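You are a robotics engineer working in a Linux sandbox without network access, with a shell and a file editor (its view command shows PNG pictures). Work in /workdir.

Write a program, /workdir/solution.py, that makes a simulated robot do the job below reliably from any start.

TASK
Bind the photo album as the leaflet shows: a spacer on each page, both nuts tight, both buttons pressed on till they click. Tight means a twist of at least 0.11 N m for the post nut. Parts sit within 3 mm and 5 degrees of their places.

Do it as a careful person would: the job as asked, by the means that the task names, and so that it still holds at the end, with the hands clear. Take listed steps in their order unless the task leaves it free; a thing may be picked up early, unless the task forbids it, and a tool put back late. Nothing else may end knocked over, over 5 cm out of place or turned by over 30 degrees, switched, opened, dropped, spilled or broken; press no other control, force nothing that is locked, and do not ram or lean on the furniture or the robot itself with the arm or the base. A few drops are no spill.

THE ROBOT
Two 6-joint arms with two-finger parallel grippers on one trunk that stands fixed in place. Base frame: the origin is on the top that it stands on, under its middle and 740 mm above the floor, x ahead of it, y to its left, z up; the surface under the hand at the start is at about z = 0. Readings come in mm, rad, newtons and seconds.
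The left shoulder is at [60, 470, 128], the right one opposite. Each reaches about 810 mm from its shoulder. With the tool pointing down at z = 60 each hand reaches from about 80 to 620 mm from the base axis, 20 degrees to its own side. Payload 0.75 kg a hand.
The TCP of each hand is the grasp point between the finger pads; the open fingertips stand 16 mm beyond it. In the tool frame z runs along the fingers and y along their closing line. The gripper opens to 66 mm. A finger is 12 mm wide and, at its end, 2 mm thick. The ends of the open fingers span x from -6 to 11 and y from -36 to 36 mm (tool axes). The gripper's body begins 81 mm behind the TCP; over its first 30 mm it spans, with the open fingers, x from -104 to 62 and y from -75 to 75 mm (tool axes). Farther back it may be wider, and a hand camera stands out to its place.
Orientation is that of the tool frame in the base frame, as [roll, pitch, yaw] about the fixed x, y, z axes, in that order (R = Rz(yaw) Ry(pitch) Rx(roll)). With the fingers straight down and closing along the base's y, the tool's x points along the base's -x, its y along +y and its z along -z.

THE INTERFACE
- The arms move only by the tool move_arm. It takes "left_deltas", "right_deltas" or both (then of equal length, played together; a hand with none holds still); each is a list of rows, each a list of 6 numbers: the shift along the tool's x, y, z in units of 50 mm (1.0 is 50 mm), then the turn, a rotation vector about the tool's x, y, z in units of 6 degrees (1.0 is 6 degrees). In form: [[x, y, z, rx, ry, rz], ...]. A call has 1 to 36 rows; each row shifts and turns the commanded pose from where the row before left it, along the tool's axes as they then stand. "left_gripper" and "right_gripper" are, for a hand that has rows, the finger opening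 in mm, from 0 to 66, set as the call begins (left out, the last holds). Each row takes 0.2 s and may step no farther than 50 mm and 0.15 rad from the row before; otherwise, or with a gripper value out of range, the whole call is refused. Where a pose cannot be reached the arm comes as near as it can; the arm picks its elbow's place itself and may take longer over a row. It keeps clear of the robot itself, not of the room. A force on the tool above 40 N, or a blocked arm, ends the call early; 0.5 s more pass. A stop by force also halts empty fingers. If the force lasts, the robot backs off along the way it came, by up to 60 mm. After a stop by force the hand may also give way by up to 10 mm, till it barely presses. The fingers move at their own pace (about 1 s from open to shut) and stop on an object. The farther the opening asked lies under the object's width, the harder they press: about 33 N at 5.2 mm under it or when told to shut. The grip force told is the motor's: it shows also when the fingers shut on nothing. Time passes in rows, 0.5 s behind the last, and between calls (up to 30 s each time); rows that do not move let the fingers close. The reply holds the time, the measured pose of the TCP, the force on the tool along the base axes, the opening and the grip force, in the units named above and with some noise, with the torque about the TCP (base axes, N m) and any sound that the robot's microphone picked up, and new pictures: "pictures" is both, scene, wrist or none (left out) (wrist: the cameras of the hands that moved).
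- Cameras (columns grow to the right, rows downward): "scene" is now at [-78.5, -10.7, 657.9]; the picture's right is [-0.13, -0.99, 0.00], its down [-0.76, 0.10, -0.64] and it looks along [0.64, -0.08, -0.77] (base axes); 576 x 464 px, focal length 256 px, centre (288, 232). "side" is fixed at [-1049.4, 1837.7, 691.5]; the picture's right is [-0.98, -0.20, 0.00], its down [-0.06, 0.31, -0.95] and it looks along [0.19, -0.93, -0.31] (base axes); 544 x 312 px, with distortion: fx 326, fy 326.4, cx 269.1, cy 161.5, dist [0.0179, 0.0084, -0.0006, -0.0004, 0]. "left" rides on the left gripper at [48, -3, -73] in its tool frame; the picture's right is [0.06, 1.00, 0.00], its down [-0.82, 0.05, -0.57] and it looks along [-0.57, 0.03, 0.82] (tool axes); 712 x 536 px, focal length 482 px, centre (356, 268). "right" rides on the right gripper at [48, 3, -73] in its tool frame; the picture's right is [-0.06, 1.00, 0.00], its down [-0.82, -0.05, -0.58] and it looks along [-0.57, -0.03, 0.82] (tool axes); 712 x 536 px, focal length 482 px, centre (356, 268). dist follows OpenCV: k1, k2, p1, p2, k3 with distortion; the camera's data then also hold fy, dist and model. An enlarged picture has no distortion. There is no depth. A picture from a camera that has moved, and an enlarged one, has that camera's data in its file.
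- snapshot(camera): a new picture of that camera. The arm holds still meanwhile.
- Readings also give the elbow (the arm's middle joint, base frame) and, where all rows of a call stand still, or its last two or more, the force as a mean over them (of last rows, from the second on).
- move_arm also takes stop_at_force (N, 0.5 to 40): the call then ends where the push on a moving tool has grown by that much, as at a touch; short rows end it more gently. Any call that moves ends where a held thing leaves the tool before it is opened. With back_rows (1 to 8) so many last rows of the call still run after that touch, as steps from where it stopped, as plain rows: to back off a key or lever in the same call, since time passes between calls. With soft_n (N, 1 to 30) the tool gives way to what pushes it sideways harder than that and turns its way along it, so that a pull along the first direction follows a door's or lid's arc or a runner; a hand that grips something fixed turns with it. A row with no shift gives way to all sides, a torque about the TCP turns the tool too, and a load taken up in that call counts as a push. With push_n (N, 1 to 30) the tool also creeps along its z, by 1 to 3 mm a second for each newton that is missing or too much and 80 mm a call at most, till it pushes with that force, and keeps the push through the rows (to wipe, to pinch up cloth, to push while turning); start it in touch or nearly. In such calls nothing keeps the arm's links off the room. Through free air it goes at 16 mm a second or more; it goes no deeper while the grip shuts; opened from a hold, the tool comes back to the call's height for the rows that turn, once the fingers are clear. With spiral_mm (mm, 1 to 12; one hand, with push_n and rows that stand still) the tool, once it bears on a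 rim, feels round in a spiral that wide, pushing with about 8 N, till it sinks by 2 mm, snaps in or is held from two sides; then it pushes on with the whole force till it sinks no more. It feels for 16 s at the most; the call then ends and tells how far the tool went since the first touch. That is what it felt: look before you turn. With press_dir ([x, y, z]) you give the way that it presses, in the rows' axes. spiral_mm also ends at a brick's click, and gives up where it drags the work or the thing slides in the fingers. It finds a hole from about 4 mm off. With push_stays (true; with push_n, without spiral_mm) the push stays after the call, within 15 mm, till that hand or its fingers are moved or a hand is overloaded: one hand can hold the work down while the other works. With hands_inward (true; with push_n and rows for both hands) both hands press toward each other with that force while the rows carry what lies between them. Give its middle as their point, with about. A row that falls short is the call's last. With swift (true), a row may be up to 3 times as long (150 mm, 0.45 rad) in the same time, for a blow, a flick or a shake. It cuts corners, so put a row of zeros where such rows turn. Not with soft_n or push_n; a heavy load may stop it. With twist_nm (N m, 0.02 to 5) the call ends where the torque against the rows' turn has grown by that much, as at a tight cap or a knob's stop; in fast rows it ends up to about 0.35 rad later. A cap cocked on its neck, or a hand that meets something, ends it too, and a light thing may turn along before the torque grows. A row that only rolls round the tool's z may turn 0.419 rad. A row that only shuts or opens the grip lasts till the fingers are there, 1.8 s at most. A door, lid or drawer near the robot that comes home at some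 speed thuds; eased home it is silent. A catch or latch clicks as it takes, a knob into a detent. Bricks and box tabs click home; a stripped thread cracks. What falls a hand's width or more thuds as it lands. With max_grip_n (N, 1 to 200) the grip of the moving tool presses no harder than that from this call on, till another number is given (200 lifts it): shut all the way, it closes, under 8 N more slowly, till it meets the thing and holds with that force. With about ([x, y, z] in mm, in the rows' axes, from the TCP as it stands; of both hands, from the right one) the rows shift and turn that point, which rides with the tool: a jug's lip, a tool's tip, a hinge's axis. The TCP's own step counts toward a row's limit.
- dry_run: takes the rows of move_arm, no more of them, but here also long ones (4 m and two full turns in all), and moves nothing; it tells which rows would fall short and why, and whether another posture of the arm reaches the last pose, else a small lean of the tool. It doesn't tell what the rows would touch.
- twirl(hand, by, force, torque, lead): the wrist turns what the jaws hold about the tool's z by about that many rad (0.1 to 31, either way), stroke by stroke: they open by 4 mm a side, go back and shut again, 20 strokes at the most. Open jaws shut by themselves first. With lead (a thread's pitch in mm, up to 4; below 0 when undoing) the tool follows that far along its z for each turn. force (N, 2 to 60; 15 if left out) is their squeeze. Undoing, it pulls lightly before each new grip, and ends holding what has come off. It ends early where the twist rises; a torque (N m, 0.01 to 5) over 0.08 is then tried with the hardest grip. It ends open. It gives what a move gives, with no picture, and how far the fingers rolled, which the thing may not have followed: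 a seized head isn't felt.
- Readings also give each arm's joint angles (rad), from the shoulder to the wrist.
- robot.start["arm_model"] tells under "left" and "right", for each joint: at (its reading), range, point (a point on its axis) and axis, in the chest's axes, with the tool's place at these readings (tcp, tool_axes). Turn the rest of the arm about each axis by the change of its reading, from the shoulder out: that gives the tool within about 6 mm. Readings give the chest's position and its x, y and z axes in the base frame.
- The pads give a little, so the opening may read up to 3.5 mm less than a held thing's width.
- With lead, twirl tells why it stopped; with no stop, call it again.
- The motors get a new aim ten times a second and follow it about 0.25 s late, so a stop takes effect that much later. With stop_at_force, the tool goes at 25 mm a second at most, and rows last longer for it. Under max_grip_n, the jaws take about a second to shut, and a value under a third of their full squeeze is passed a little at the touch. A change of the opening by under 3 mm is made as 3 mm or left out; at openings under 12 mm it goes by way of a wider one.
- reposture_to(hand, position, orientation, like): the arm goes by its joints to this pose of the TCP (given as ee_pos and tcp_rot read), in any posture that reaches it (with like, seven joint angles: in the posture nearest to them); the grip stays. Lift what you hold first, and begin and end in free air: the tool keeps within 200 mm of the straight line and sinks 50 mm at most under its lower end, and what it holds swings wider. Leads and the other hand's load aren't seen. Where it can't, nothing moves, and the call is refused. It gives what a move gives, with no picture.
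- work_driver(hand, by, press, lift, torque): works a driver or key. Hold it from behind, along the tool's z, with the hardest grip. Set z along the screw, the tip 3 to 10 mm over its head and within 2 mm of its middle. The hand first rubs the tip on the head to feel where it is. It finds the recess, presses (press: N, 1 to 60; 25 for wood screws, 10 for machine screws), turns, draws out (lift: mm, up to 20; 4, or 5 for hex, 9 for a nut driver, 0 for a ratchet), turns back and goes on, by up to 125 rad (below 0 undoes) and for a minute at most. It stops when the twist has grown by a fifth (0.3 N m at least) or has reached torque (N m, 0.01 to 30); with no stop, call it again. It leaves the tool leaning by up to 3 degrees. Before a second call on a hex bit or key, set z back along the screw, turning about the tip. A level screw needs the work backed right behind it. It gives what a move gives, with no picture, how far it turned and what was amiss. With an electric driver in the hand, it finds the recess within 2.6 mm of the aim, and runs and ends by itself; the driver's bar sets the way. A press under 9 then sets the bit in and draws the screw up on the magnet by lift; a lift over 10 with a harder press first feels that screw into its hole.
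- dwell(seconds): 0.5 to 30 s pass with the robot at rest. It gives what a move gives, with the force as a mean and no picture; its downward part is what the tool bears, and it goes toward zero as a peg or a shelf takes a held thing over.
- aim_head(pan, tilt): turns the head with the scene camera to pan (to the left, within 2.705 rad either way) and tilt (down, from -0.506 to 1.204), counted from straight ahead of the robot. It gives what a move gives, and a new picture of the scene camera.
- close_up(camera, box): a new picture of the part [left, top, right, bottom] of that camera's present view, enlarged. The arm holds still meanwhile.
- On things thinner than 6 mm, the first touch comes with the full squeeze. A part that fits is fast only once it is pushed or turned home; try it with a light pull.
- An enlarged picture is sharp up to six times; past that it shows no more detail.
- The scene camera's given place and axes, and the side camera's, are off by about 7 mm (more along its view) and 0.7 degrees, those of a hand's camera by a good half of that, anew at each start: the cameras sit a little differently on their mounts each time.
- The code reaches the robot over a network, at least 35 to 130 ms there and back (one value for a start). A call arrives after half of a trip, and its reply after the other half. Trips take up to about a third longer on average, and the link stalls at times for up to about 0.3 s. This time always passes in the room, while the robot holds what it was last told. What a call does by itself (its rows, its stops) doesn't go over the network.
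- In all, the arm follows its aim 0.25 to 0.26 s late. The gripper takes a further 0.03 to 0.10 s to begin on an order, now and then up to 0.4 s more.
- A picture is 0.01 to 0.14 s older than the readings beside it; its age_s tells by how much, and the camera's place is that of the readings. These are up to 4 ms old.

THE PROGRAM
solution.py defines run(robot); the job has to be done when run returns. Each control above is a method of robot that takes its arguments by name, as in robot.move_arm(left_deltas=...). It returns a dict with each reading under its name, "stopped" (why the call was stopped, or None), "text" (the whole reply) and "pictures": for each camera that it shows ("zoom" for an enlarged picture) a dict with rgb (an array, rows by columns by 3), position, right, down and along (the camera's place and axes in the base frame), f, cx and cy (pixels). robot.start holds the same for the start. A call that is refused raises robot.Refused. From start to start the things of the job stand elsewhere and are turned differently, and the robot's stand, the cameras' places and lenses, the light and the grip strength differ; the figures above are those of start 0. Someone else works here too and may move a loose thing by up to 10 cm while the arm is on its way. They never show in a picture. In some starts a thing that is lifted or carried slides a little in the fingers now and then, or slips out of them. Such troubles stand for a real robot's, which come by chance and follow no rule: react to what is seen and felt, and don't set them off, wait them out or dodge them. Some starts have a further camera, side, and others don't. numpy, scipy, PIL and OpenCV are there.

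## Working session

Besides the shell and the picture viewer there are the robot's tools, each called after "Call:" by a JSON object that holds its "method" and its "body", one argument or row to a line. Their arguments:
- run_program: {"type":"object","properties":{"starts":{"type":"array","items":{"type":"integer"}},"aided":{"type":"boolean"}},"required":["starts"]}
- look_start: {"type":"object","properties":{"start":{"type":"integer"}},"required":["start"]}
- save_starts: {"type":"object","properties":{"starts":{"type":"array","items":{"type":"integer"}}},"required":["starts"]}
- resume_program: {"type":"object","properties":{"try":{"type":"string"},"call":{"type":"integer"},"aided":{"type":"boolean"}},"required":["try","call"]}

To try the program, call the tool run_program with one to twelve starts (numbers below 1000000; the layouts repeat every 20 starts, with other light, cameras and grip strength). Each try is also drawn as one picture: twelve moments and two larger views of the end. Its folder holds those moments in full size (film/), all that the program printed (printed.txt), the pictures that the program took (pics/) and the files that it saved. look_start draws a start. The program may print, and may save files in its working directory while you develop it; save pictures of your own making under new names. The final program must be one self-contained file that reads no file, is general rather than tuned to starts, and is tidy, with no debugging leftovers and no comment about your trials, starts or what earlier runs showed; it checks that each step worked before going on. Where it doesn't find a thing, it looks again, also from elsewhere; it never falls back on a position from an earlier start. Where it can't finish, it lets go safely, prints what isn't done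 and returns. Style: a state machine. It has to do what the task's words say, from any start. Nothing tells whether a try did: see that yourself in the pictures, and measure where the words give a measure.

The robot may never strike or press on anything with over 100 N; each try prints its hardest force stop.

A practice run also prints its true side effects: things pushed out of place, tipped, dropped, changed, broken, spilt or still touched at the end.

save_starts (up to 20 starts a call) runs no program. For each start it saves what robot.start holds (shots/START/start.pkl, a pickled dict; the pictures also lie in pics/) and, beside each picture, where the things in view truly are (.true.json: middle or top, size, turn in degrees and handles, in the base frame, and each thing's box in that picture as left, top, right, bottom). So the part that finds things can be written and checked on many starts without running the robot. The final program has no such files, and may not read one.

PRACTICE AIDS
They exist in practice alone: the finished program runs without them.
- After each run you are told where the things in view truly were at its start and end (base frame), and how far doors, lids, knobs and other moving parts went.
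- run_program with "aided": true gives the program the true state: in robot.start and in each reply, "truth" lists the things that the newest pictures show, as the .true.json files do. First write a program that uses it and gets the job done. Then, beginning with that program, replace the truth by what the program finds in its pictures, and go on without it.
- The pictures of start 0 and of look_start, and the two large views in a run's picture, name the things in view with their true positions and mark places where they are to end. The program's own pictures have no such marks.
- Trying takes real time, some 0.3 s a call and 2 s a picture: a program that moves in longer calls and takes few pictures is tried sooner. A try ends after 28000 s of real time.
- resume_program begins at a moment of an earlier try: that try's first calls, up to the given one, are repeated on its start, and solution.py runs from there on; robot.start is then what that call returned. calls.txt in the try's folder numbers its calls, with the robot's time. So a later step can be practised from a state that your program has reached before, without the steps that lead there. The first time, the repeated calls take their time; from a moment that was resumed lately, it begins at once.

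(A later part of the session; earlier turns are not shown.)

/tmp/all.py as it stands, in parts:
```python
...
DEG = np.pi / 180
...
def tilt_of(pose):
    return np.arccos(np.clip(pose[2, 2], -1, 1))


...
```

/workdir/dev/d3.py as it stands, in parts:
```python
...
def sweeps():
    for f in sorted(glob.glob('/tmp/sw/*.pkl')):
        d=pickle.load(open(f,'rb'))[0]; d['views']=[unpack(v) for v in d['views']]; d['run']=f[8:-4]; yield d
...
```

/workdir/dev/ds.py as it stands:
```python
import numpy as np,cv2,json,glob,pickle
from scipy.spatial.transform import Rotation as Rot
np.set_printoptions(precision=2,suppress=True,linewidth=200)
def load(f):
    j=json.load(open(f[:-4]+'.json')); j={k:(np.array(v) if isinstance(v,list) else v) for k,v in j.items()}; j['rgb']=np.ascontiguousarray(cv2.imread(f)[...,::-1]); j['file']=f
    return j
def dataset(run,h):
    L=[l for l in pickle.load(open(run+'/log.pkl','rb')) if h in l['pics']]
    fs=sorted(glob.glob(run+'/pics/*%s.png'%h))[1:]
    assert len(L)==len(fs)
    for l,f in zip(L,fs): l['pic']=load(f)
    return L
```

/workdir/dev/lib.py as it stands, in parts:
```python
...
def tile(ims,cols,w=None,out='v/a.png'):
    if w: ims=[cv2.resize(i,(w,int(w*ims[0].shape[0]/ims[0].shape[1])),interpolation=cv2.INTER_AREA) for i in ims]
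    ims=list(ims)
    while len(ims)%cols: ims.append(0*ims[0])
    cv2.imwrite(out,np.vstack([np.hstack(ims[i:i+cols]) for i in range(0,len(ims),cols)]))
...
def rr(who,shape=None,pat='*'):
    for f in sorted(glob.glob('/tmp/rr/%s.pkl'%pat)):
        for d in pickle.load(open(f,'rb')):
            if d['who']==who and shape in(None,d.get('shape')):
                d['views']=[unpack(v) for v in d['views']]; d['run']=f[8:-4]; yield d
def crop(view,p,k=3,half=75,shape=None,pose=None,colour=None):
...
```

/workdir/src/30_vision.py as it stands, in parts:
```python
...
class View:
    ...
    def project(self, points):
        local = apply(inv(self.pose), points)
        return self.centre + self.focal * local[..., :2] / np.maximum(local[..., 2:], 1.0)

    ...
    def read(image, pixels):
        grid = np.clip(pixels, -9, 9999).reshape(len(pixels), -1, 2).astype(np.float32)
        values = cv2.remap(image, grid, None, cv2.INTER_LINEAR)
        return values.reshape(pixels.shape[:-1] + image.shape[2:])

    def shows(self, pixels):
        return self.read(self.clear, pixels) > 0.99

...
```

```bash
cd /workdir; cat dev/mkres.py; cat dev/wrap.py; echo ------; sed -n '/^def run(robot)/,$p' runs/026_start38/solution.py | cut -c1-200 | head -80; ls dev
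```

```text
# usage: mkres.py run program.py [state.pkl] -> solution.py with the start's model and the saved state inlined
import sys,pickle,base64,glob,json
run,prog=sys.argv[1:3]; st=int(run.split('start')[1])
start=pickle.load(open('shots/%d/start.pkl'%st,'rb'))
for p in start['pictures'].values(): p.pop('rgb')
cal=pickle.load(open('runs/%s/%s'%(run,sys.argv[3] if len(sys.argv)>3 else 'cal.pkl'),'rb'))
truth=json.load(open('shots/%d/pics/000_scene.true.json'%st))['things']
blob=base64.b64encode(pickle.dumps((start,cal,truth))).decode()
src=''.join(open(f).read() for f in sorted(glob.glob('src/[1-5]*.py')))
src+='''
import pickle as _pk,base64 as _b
START,CAL,TRUTH=_pk.loads(_b.b64decode(%r))
def restore(robot):
    now=robot.start; robot.start=START; arms={h:Arm(robot,h) for h in('left','right')}
    for h,a in arms.items(): a.calibration.numbers,a.bias,a.command,_=CAL[h]; a.take(now)
    return arms
def keep(name,arms,**k): _pk.dump(dict(CAL,**k,**{h:(a.calibration.numbers,a.bias,a.command,a.calibration.nominal_mount) for h,a in arms.items()}),open(name+'.pkl','wb')); D('KEPT',name)
'''%blob
open('solution.py','w').write(src+open(prog).read()+open('dev/wrap.py').read())
compile(open('solution.py').read(),'s','exec')

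# ---- development wrapper
import pickle as _pk, traceback as _tb, time as _time
np.set_printoptions(precision=2,suppress=True,linewidth=220)
_LOG=open('dbg.txt','w'); _CALLS=[]
def D(*a): print('[%d]'%len(_CALLS),*[round(x,2) if isinstance(x,(float,np.floating)) else x for x in a],file=_LOG,flush=True)
def fmt(s): return np.r_[s[:3],np.degrees(s[3:])]
class _Spy:
    def __init__(s,r): s._r=r; s.start=r.start; s.Refused=r.Refused; s.last=r.start
    def __getattr__(s,n):
        f=getattr(s._r,n)
        def g(**k):
            r=f(**k); s.last=r
            _CALLS.append((n,k,{a:b for a,b in r.items() if a!='pictures'}))
            odd={a:b for a,b in r.items() if not a.startswith(('left','right','chest','head')) and a not in('clock','text','pictures','truth') and b is not None}
            if odd: D('  reply',n,odd)
            return r
        return g
_run=run
def run(robot):
    try: _run(_Spy(robot))
    except Exception: D(_tb.format_exc()); print(_tb.format_exc()[-700:])
    finally: _pk.dump(_CALLS,open('calls.pkl','wb'))
------
def run(robot):
    r=robot.start; h='left' if r['left_gripper_force']>5 else 'right'
    def yaw(r):
        T=[t for t in r['truth'] if 'nut' in t['name'] and t['centre'][2]>50 and (t['centre'][1]>0)==(h=='left')]
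        return T[0]['yaw'],T[0]['centre'][2]
    def roll(a,n,**k): return robot.move_arm(**{h+'_deltas':[[0,0,0,0,0,a/n/6]]*n},about=[2.5,0,0],**k)
    r=roll(0,1,pictures='wrist'); last=yaw(r)[0]; tot=1902; j0=r[h+'_joint angles'][6]
    out=[]
    for a,n in [(60,4)]*3+[(2.5,1)]*54:
        r=roll(a,n,push_n=3); y=yaw(r)[0]; tot+=(last-y+90)%360-90; last=y
        out.append('%d/%d:%.2f'%(tot,1902-np.degrees(r[h+'_joint angles'][6]-j0),r[h+'_wrist_torque'][2]))
    print(' '.join(out)); print(r['text'])
T023.pkl
b1.py
b2.py
b3.py
b4.py
b5.py
b6.py
b7.py
base.py
build.sh
c1.py
c2.py
c3.py
c4.py
c5.py
carve.py
d1.py
d2.py
d3.py
d4.py
ds.py
e1.py
e2.py
e3.py
e4.py
e5.py
e6.py
e7.py
ed.py
flakes.py
g1.py
g2.py
g3.py
g4.py
h1.py
h2.py
j1.py
j2.py
k1.py
k2.py
k3.py
k4.py
k5.py
k6.py
k7.py
k8.py
lib.py
m1.py
m2.py
m3.py
m4.py
mkres.py
mock.py
mont.py
n1.py
n10.py
n2.py
n3.py
n4.py
n5.py
n6.py
n7.py
n8.py
n9.py
old_vision.py
p1.py
p2.py
q1.py
r1.py
r10.py
r11.py
r12.py
r13.py
r14.py
r15.py
r2.py
r3.py
r4.py
r5.py
r6.py
r7.py
r8.py
r9.py
replay.py
rerun.py
resweep.py
s1.py
t1.py
t2.py
t3.py
t4.py
wrap.py
```

```bash
cd /workdir; grep -n "" runs/027_start38/dbg.txt | sed -n '/LOCATE the right nut/,$p' | cut -c1-200 | head -70; cat > dev/d5.py <<'E'
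from lib import *
ims=[]
for d in rr('examine_round','NUT','027_38'):
    if d['call']>460 and d['support']>.6 and d['count']>80:
        print(d['call'],d['pose'][:3,3],tilt_of(d['pose'])/DEG,d['support'],d['count'],[t for t in d['truth'] if 'nut' in t['name']] if isinstance(d['truth'],list) else d['truth'])
        ims+=[crop(v,d['pose'][:3,3],k=4,half=50) for v in d['views']]
tile(ims[:6],3,out='../v/a.png')
E
cd dev; python3 d5.py
```

```text
605:[532] == LOCATE the right nut clock 862.6
606:[535]   outline [173.1  210.11  14.  ] 1.15 False
607:[535] examine the right nut [172. 210.  15.] -> 0.93 174 1.0 kraft [173.1  210.11  14.  ] 1.15 0.01
608:[535] == PICK the right nut clock 875.1
609:[536]   reply dry_run {'every row is in reach': ''}
610:[536] grasp [0.05 0.05 0.04 0.04 0.03 0.02 0.02 0.01 0.01 0.   0.01 0.01 0.02 0.02 0.03 0.04 0.04 0.05 0.05 0.42 0.41 0.4  0.4  0.39 0.4  0.4  0.41 0.42 0.6  0.59 0.59 0.58 0.58 0.58 0.59 0.59 0.6
611: 0.8  0.8  0.81] 9 [113.55   0.  ]
612:[538] last look 0.88 52 [ 0.17  0.07 -0.74 -0.97 -0.72  0.03]
613:[539]     sink [-0.1  -0.11 18.08] [ 1.1 -0.3  2.5]
614:[540]     sink [ 0.38 -0.17 11.34] [ 1.4 -0.7  2.9]
615:[541]     sink [ 0.18 -0.09  7.04] [1.  0.  2.7]
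616:[542]     sink [-0.23  0.21  3.33] [ 1.  -0.3  2.5]
617:[543]     sink [-0.33 -0.02  0.02] [ 0.6 -0.2  2.3]
618:[543] down [-0.33 -0.02  0.02] [ 0.6 -0.2  2.3]
619:[544] shut 19.2 15.7 [-1.24  1.37 -0.74]
620:[544]     rise from [172.99 209.01  20.72] 40.72 [ 1.7 -0.4  6. ] [ -9.09  -0.94 -11.01   0.09  -2.19   0.13]
621:[545]     rise [174.22 206.28  45.02] [ 0.1  0.5 -4.2]
622:[546] == SET_DOWN the right nut clock 887.0
623:[547] spot [0.14 0.32 0.11 0.15 0.34 0.09 0.12 0.27 0.07 0.1  0.18 0.06 0.05 0.12 0.05 0.05 0.08 0.07] [167.37   0.     0.  ]
624:[549]   reply move_arm {'stopped': 'stopped in row 5 (left hand): the held thing left the tool; the commanded pose is now the measured one', 'stopped in row 5 (left hand)': 'the held thing left th
625:[549] SETBACK stopped in row 5 (left hand): the held thing left the tool; the commanded pose is now the measured one
626:[549] == RECOVER the right nut clock 892.7
627:[549]     rise from [170.36  -0.79  43.04] 68.04 [-0.5  2.2  1.1] [ -3.02  -0.71 -10.78   0.02  -1.22   0.09]
628:[550]     rise [170.24  -0.03  71.71] [ 0.5  0.  -3.8]
629:[550] == LOCATE the right nut clock 894.4
630:[555]   outline [0. 0. 0.] 0.0 False
631:[555] examine the right nut [170.14   0.15  21.  ] -> 0.0 0 0.0 None [0. 0. 0.] 0.0 0.0
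632:[564]   outline [163.28  48.31   9.99] 0.39 False
633:[564] examine the right nut [161.14  49.15  15.  ] -> 0.68 126 0.12 kraft [163.28  48.31   9.99] 0.39 0.09
634:[568]   outline [162.32  54.98  18.68] 82.27 False
635:[568] examine the right nut [158.14  60.15  64.  ] -> 0.39 78 0.5 kraft [162.32  54.98  18.68] 82.27 10.38
636:[572]   outline [161.68  49.95  23.26] 18.77 False
637:[572] examine the right nut [140.14  58.15  64.  ] -> 0.43 74 0.56 kraft [161.68  49.95  23.26] 18.77 -0.67
638:[576]   outline [ 259.72 -569.12   17.72] 28.45 False
639:[576] examine the right nut [ 269. -552.   15.] -> 0.37 73 0.35 yellow [ 259.72 -569.12   17.72] 28.45 3.24
640:[582]   outline [ 250.07 -566.89    9.72] 85.03 False
641:[582] examine the right nut [ 254. -573.   15.] -> 0.43 86 0.25 yellow [ 250.07 -566.89    9.72] 85.03 2.17
642:[585]   outline [ 279.17 -602.65   15.1 ] 51.12 False
643:[585] examine the right nut [ 277. -599.   15.] -> 0.29 58 0.17 kraft [ 279.17 -602.65   15.1 ] 51.12 3.57
644:[588]   outline [ 247.47 -570.38   23.54] 79.9 False
645:[588] examine the right nut [ 248. -569.   64.] -> 0.38 77 0.23 yellow [ 247.47 -570.38   23.54] 79.9 -0.12
646:[591]   outline [ 248.15 -570.54   22.58] 78.49 False
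647:[591] examine the right nut [ 254. -550.   64.] -> 0.38 77 0.23 yellow [ 248.15 -570.54   22.58] 78.49 0.7
648:[595]   outline [433.07  41.81  10.27] 109.54 False
649:[595] examine the right nut [419.  58.  15.] -> 0.29 59 0.08 kraft [433.07  41.81  10.27] 109.54 178.56
650:[599]   outline [ 170.65 -222.4     9.49] 32.08 False
651:[599] examine the right nut [ 172. -231.   15.] -> 0.56 113 0.4 yellow [ 170.65 -222.4     9.49] 32.08 0.98
652:[625]   outline [428.71  40.42  17.26] 79.87 False
653:[625] examine the right nut [440.  67.  15.] -> 0.29 58 0.21 kraft [428.71  40.42  17.26] 79.87 -58.59
654:[628]   outline [400.59  57.01  30.92] 52.08 False
655:[628] examine the right nut [416.  78.  15.] -> 0.37 74 0.48 green [400.59  57.01  30.92] 52.08 -4.85
656:[628] examine the right nut [430.  -6.  15.] -> 0.0 0 0.0 None [430.  -6.  15.] 0.0 0.0
657:[655]   outline [406.19  58.22  14.69] 44.85 False
658:[655] examine the right nut [427.  71.  15.] -> 0.39 73 0.5 green [406.19  58.22  14.69] 44.85 -17.44
659:[655] examine the right nut [437.  -2.  15.] -> 0.0 0 0.0 None [437.  -2.  15.] 0.0 0.0
660:[655] examine the right nut [425.  12.  15.] -> 0.0 0 0.0 None [425.  12.  15.] 0.0 0.0
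661:[655] == FINISH the right nut clock 1196.9
535 [173.1  210.11  14.  ] 1.154626282949313 0.93048128342246 174 [{'name': 'post nut', 'centre': [398.0, 30.0, 57.0], 'size': [20.0, 20.0, 13.0], 'yaw': 155.0, 'tilt': 0, 'foot_top_z': [50.0, 63.0]}, {'name': 'post nut', 'centre': [173.0, 207.0, 7.0], 'size': [20.0, 20.0, 13.0], 'yaw': -127.0, 'tilt': 0, 'foot_top_z': [0.0, 13.0]}]
564 [163.28  48.31   9.99] 0.3895702585739288 0.6810810810810811 126 [{'name': 'post nut', 'centre': [398.0, 30.0, 57.0], 'size': [20.0, 20.0, 13.0], 'yaw': 155.0, 'tilt': 0, 'foot_top_z': [50.0, 63.0]}, {'name': 'post nut', 'centre': [162.0, 44.0, 7.0], 'size': [20.0, 20.0, 13.0], 'yaw': 154.0, 'tilt': 180, 'foot_top_z': [0.0, 13.0]}]
```

View /workdir/v/a.png

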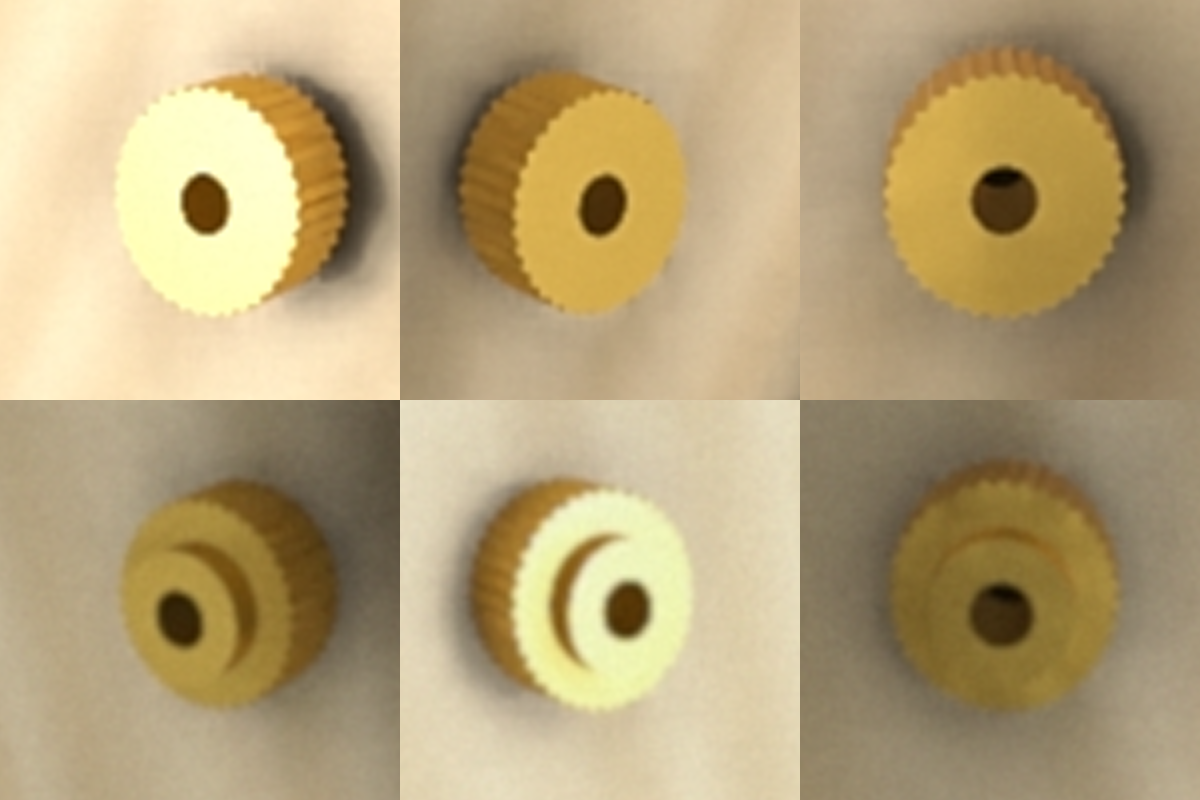

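```bash
cd /workdir; cat > dev/d6.py <<'E'
from d3 import *
ims=[]
for d in sweeps():
    if d['run'] not in('024_0','024_1','024_8','025_30','025_35','025_22'): continue
    xs,ys=np.arange(640,-60,-2.),np.arange(700,-700,-2.)
    grid=np.stack(np.meshgrid(xs,ys,[0],indexing='ij'),-1)[:,:,0]
    st=[]
    for v in d['views']:
        px=v.project(grid); st.append(np.where(v.shows(px)[...,None],v.read(v.rgb,px),np.nan))
    im=np.nan_to_num(np.nanmedian(st,0))[...,::-1].astype('u1').copy()
    for x in range(0,640,100): cv2.line(im,(0,(640-x)//2),(700,(640-x)//2),(255,0,0),1)
    for y in range(-600,700,100): cv2.line(im,((700-y)//2,0),((700-y)//2,350),(255,0,0) if y else (0,0,255),1)
    cv2.putText(im,d['run'],(5,340),0,.6,(0,0,255),2); ims.append(im)
tile(ims,2,out='../v/a.png')
E
cd dev; python3 d6.py 2>/dev/null; grep -n "body\|SETBACK" ../runs/027_start51/dbg.txt | cut -c1-330
```

```text
320:[282] SETBACK it has left the fingers
402:[344] SETBACK it has left the fingers
692:[620] SETBACK it is not tight yet
844:[750] SETBACK it is no longer there
880:[804]   reply move_arm {'stopped': "stopped in row 5 (right hand): the arm was blocked (arm near the robot's body); the commanded pose is now the measured one", 'stops so far': 1, 'stopped in row 5 (right hand)': "the arm was blocked (arm near the robot's body); the commanded pose is now the measured one"}
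881:[804] SETBACK stopped in row 5 (right hand): the arm was blocked (arm near the robot's body); the commanded pose is now the measured one
```

View /workdir/v/a.png

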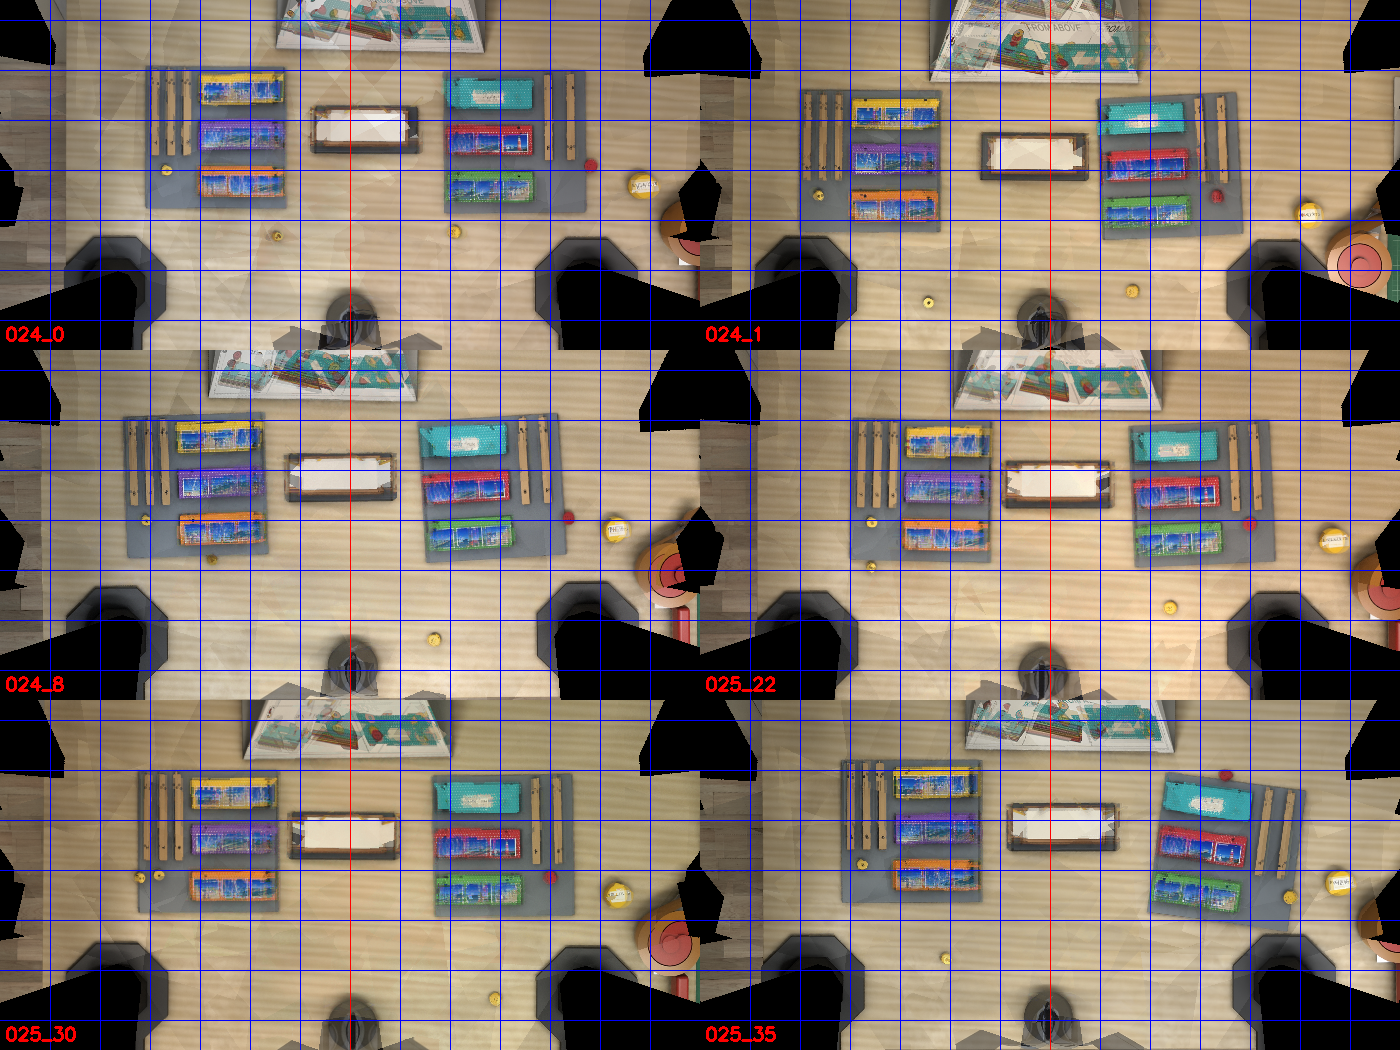

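```bash
cd /workdir; python3 - <<'E'
import cv2
im=cv2.imread('shots/0/pics/000_scene.png'); 
a=cv2.resize(im[100:260,150:390],None,fx=4,fy=4,interpolation=cv2.INTER_CUBIC); cv2.imwrite('v/a.png',a)
E
cat shots/0/pics/000_scene.json
```

```text
{"position": [-78.5, -10.7, 657.9], "right": [-0.129, -0.9916, 0.0], "down": [-0.7594, 0.0988, -0.6431], "along": [0.6377, -0.0829, -0.7658], "f": 255.6, "cx": 288.0, "cy": 232.0, "age_s": 0.079}
```

View /workdir/v/a.png

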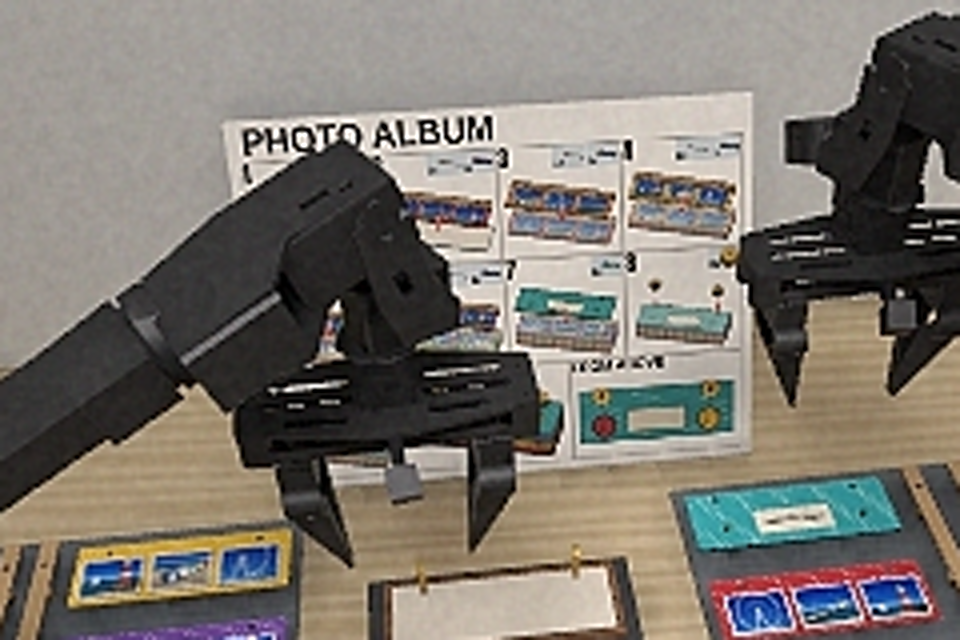

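```bash
cd /workdir; python3 - <<'E'
import numpy as np
P=np.array([-78.5,-10.7,657.9]);R=np.array([[-0.129,-0.9916,0],[-0.7594,0.0988,-0.6431],[0.6377,-0.0829,-0.7658]])
ray=lambda u,v:np.array([(150+u/4-288)/255.6,(100+v/4-232)/255.6,1])@R
r=ray(752,452); b=P+r*(-P[2]/r[2]); print(b)
r=ray(752,91); t=P+r*((b[1]-P[1])/r[1]); print(t)
r2=ray(223,121); print(P+r2*((t[2]-P[2])/r2[2]))
E
```

```text
[ 534.42788643 -271.13048309    0.        ]
[ 686.25542077 -271.13048309  257.24394097]
[692.89186812 144.01467569 257.24394097]
```

```bash
cd /workdir; cat dev/c3.py; python3 dev/c3.py 027 2>&1 | cut -c1-420
```

```text
import re,glob,sys,pickle,numpy as np
def nut(r,side):
    T=[t for t in (r.get('truth') or []) if 'nut' in t['name'] and 50<t['centre'][2]<70 and t['centre'][0]>320]
    T=[t for t in T if (t['centre'][1]>0)==(side=='left')]
    return T[0] if T else None
for run in sys.argv[1:]:
  for d in sorted(glob.glob('runs/%s_start*'%run)):
    C=pickle.load(open(d+'/calls.pkl','rb')); tot={}; out={}; sq={}
    for i,(n,k,r) in enumerate(C):
        if 'twist_nm' in k:
            h='left' if 'left_deltas' in k else 'right'
            a,b=nut(C[i-1][2],h),nut(r,h)
            if a is None or b is None: out.setdefault(h,[]).append('?'); continue
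            roll=-np.degrees(r[h+'_joint angles'][6]-C[i-1][2][h+'_joint angles'][6])*(1 if h=='left' else -1)
            if h not in tot: tot[h]=[0,a['yaw']]
            pre=(tot[h][1]-a['yaw']+180)%360-180
            dy=(a['yaw']-b['yaw']); dy=dy+360*round((roll-dy)/360) if roll>250 and not r['stopped'] else (dy+30)%360-30
            tot[h][0]+=pre+dy; tot[h][1]=b['yaw']; sq[h]=r[h+'_gripper_force']
            if tot[h][0]>2000: out.setdefault(h,[]).append('%s%d(%d/%d)%s'%('F' if k['twist_nm']<.12 else 's',tot[h][0],dy,roll,'*' if r['stopped'] else ':%.2f'%r[h+'_wrist_torque'][2]))
    for h in out: print(d[5:],h[0],sq.get(h),' '.join(out[h]))
027_start38 l 24.5 F2194(297/309)* s2199(5/39):0.17 s2200(2/39):0.14 F2201(1/5)* s2203(3/39):0.20 s2205(2/39):0.24 s2207(2/39):0.19 s2208(2/39):0.22
027_start41 l 33.1 F2192(302/306)* s2201(9/17)*
027_start41 r 33.0 F2204(308/315):0.32 F2219(15/8)* s2219(0/6)*
027_start43 l 32.7 F2194(296/301)* s2199(5/39):0.28
027_start43 r 33.2 F2195(293/297)* s2203(8/39):0.26
027_start45 l 32.9 F2199(302/309)* s2210(11/23)*
027_start45 r 33.4 F2192(286/287)* s2203(11/13)*
027_start46 l 32.8 F2209(308/315):0.34 F2200(-10/6)* s2203(4/37)*
027_start46 r 32.6 F2193(291/293)* s2201(9/17)*
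027_start48 l 21.6 F2183(295/315):0.16 F2199(16/151)* s2201(2/39):0.12 s2202(2/39):0.12 s2203(2/39):0.13 s2205(2/39):0.10 F2208(3/275)* F2209(2/122)* s2211(2/39):0.13 s2212(1/39):0.18 s2212(1/39):0.12 F2214(2/128)* s2215(2/39):0.18 s2216(1/39):0.21 s2216(1/39):0.19 s2217(1/39):0.22
027_start48 r 22.5 F2193(294/315):0.18 F2204(11/128)* s2208(4/39):0.20 s2209(1/39):0.15 s2211(2/39):0.13 F2211(1/69)* s2212(1/39):0.14 F2212(0/91)* s2213(1/39):0.14 s2215(2/39):0.14 s2216(2/39):0.18 s2217(2/39):0.15 F2218(2/159)* s2219(1/39):0.19 s2220(1/39):0.19 s2221(1/33)*
027_start51 l 25.6 F2189(294/306)* s2191(2/39):0.23
027_start51 r 26.2 F2190(295/314):0.25 F2206(16/201)* s2208(2/39):0.13 F2208(0/69)* s2210(2/39):0.19 s2212(2/39):0.15 s2213(2/39):0.22 s2215(2/28)*
027_start53 l 33.1 F2194(310/315)* s2198(4/20)*
027_start53 r 32.5 F2200(301/302)* s2203(4/9)*
027_start54 l 23.6 F2197(303/315)* s2199(2/39):0.22 s2202(3/39):0.18 s2204(3/39):0.19 s2206(2/39):0.20
027_start54 r 22.9 F2202(304/309)* s2204(2/39):0.19 s2211(7/39):0.28
027_start56 l 33.0 F2196(303/316)* s2203(7/10)*
027_start56 r 33.8 F2205(308/314)* s2211(6/39):0.19 s2212(1/9)*
027_start57 l 33.2 F2185(287/289)* s2197(12/39):0.28
027_start57 r 32.5 F2190(290/289)* s2204(14/39):0.19 s2212(8/39):0.27
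027_start59 l 24.9 F2187(293/315):0.28 F2198(11/137)* s2200(2/39):0.24
027_start59 r 25.0 F2194(295/316):0.22 F2188(-6/57)* s2191(3/39):0.16 s2197(6/39):0.20 s2200(3/39):0.21 s2202(2/39):0.18
```

```bash
cd /workdir; python3 - <<'E'
import glob,re
rows=[]
for f in sorted(glob.glob('runs/02[457]_*/dbg.txt')):
    L=open(f).read().split('\n')
    for i,l in enumerate(L):
        m=re.search(r'examine the (\w+ (?:nut|button)) \[(.*?)\] -> ([\d.]+) (\d+) ([\d.]+) (\w+) \[(.*?)\] ([\d.]+)',l)
        if m:
            ok='PICK' in L[i+1] or 'CHECK' in L[i+1]
            rows.append((m[1].split()[1],ok,float(m[3]),int(m[4]),float(m[5]),L[i-1].split()[-1],float(m[8]),f[5:-8],m[1],m[7]))
for kind in('nut','button'):
    R=[r for r in rows if r[0]==kind and r[1]]
    print(kind,len(R),'accepted; lowest support:'); [print('  ',r[2:]) for r in sorted(R,key=lambda r:r[2])[:6]]
    print(' lowest count'); [print('  ',r[2:]) for r in sorted([r for r in R if r[7]!='027_start41'],key=lambda r:r[3])[:6]]
    print(' lowest keys/no holes'); [print('  ',r[2:]) for r in (sorted(R,key=lambda r:r[4])[:4] if kind=='nut' else [r for r in R if r[5]=='False' and r[7]!='027_start41'])]
    print(' rejected top'); [print('  ',r[2:]) for r in sorted([r for r in rows if r[0]==kind and not r[1]],key=lambda r:-r[2])[:6]]
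E
```

```text
nut 121 accepted; lowest support:
   (0.73, 134, 0.83, 'False', 47.34, '027_start48', 'right nut', '213.52 278.82  15.4 ')
   (0.75, 140, 0.77, 'False', 0.49, '027_start46', 'left nut', '247.5  430.87  21.76')
   (0.76, 142, 0.77, 'False', 1.8, '027_start46', 'right nut', '163.13 354.91  13.68')
   (0.78, 143, 0.83, 'False', 1.86, '025_start24', 'left nut', '302.05 360.62  22.11')
   (0.78, 141, 0.81, 'False', 1.3, '025_start24', 'right nut', '240.77 396.52  22.65')
   (0.79, 146, 0.83, '754.1', 1.07, '024_start3', 'right nut', ' 81.2  297.45  14.39')
 lowest count
   (0.73, 134, 0.83, 'False', 47.34, '027_start48', 'right nut', '213.52 278.82  15.4 ')
   (0.75, 140, 0.77, 'False', 0.49, '027_start46', 'left nut', '247.5  430.87  21.76')
   (0.78, 141, 0.81, 'False', 1.3, '025_start24', 'right nut', '240.77 396.52  22.65')
   (0.94, 142, 0.98, 'False', 2.31, '025_start35', 'right nut', '133.87   2.5   13.57')
   (0.76, 142, 0.77, 'False', 1.8, '027_start46', 'right nut', '163.13 354.91  13.68')
   (0.78, 143, 0.83, 'False', 1.86, '025_start24', 'left nut', '302.05 360.62  22.11')
 lowest keys/no holes
   (0.75, 140, 0.77, 'False', 0.49, '027_start46', 'left nut', '247.5  430.87  21.76')
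   (0.76, 142, 0.77, 'False', 1.8, '027_start46', 'right nut', '163.13 354.91  13.68')
   (0.79, 151, 0.79, 'False', 1.27, '025_start35', 'right nut', '124.23 210.22  11.21')
   (0.8, 144, 0.81, '568.9', 2.13, '024_start5', 'left nut', '309.13 404.78  21.52')
 rejected top
   (0.68, 126, 0.12, 'False', 0.39, '027_start38', 'right nut', '163.28  48.31   9.99')
   (0.56, 113, 0.4, 'False', 32.08, '027_start38', 'right nut', ' 170.65 -222.4     9.49')
   (0.43, 74, 0.56, 'False', 18.77, '027_start38', 'right nut', '161.68  49.95  23.26')
   (0.43, 86, 0.25, 'False', 85.03, '027_start38', 'right nut', ' 250.07 -566.89    9.72')
   (0.39, 78, 0.5, 'False', 82.27, '027_start38', 'right nut', '162.32  54.98  18.68')
   (0.39, 73, 0.5, 'False', 44.85, '027_start38', 'right nut', '406.19  58.22  14.69')
button 117 accepted; lowest support:
   (0.74, 103, 1.0, 'True', 0.08, '027_start45', 'yellow button', ' 260.61 -479.78   17.38')
   (0.79, 110, 1.0, '1258.4', 11.31, '024_start5', 'yellow button', ' 262.15 -457.54   15.39')
   (0.8, 109, 1.0, 'True', 0.8, '025_start35', 'yellow button', ' 245.82 -475.99   16.59')
   (0.81, 113, 1.0, 'True', 0.36, '025_start0', 'yellow button', ' 176.62 -209.45    9.15')
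   (0.81, 113, 1.0, 'True', 0.99, '025_start24', 'red button', '131.21  -2.02  11.19')
   (0.83, 112, 1.0, '1019.7', 49.97, '024_start11', 'red button', ' 329.48 -481.16   14.47')
 lowest count
   (0.74, 103, 1.0, 'True', 0.08, '027_start45', 'yellow button', ' 260.61 -479.78   17.38')
   (0.8, 109, 1.0, 'True', 0.8, '025_start35', 'yellow button', ' 245.82 -475.99   16.59')
   (0.79, 110, 1.0, '1258.4', 11.31, '024_start5', 'yellow button', ' 262.15 -457.54   15.39')
   (0.83, 112, 1.0, '1019.7', 49.97, '024_start11', 'red button', ' 329.48 -481.16   14.47')
   (0.81, 113, 1.0, 'True', 0.36, '025_start0', 'yellow button', ' 176.62 -209.45    9.15')
   (0.81, 113, 1.0, 'True', 0.99, '025_start24', 'red button', '131.21  -2.02  11.19')
 lowest keys/no holes
 rejected top
   (0.55, 48, 1.0, 'False', 113.45, '027_start41', 'yellow button', ' 510.22 -159.55    4.61')
   (0.53, 46, 1.0, 'False', 29.17, '027_start41', 'yellow button', ' 536.82 -164.92   16.26')
   (0.48, 42, 1.0, 'False', 68.25, '027_start41', 'yellow button', ' 538.91 -182.13    9.53')
   (0.0, 0, 0.0, 'False', 0.0, '025_start24', 'red button', '0. 0. 0.')
   (0.0, 0, 0.0, 'False', 0.0, '027_start41', 'yellow button', '0. 0. 0.')
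   (0.0, 0, 0.0, 'False', 0.0, '027_start51', 'yellow button', '0. 0. 0.')
```

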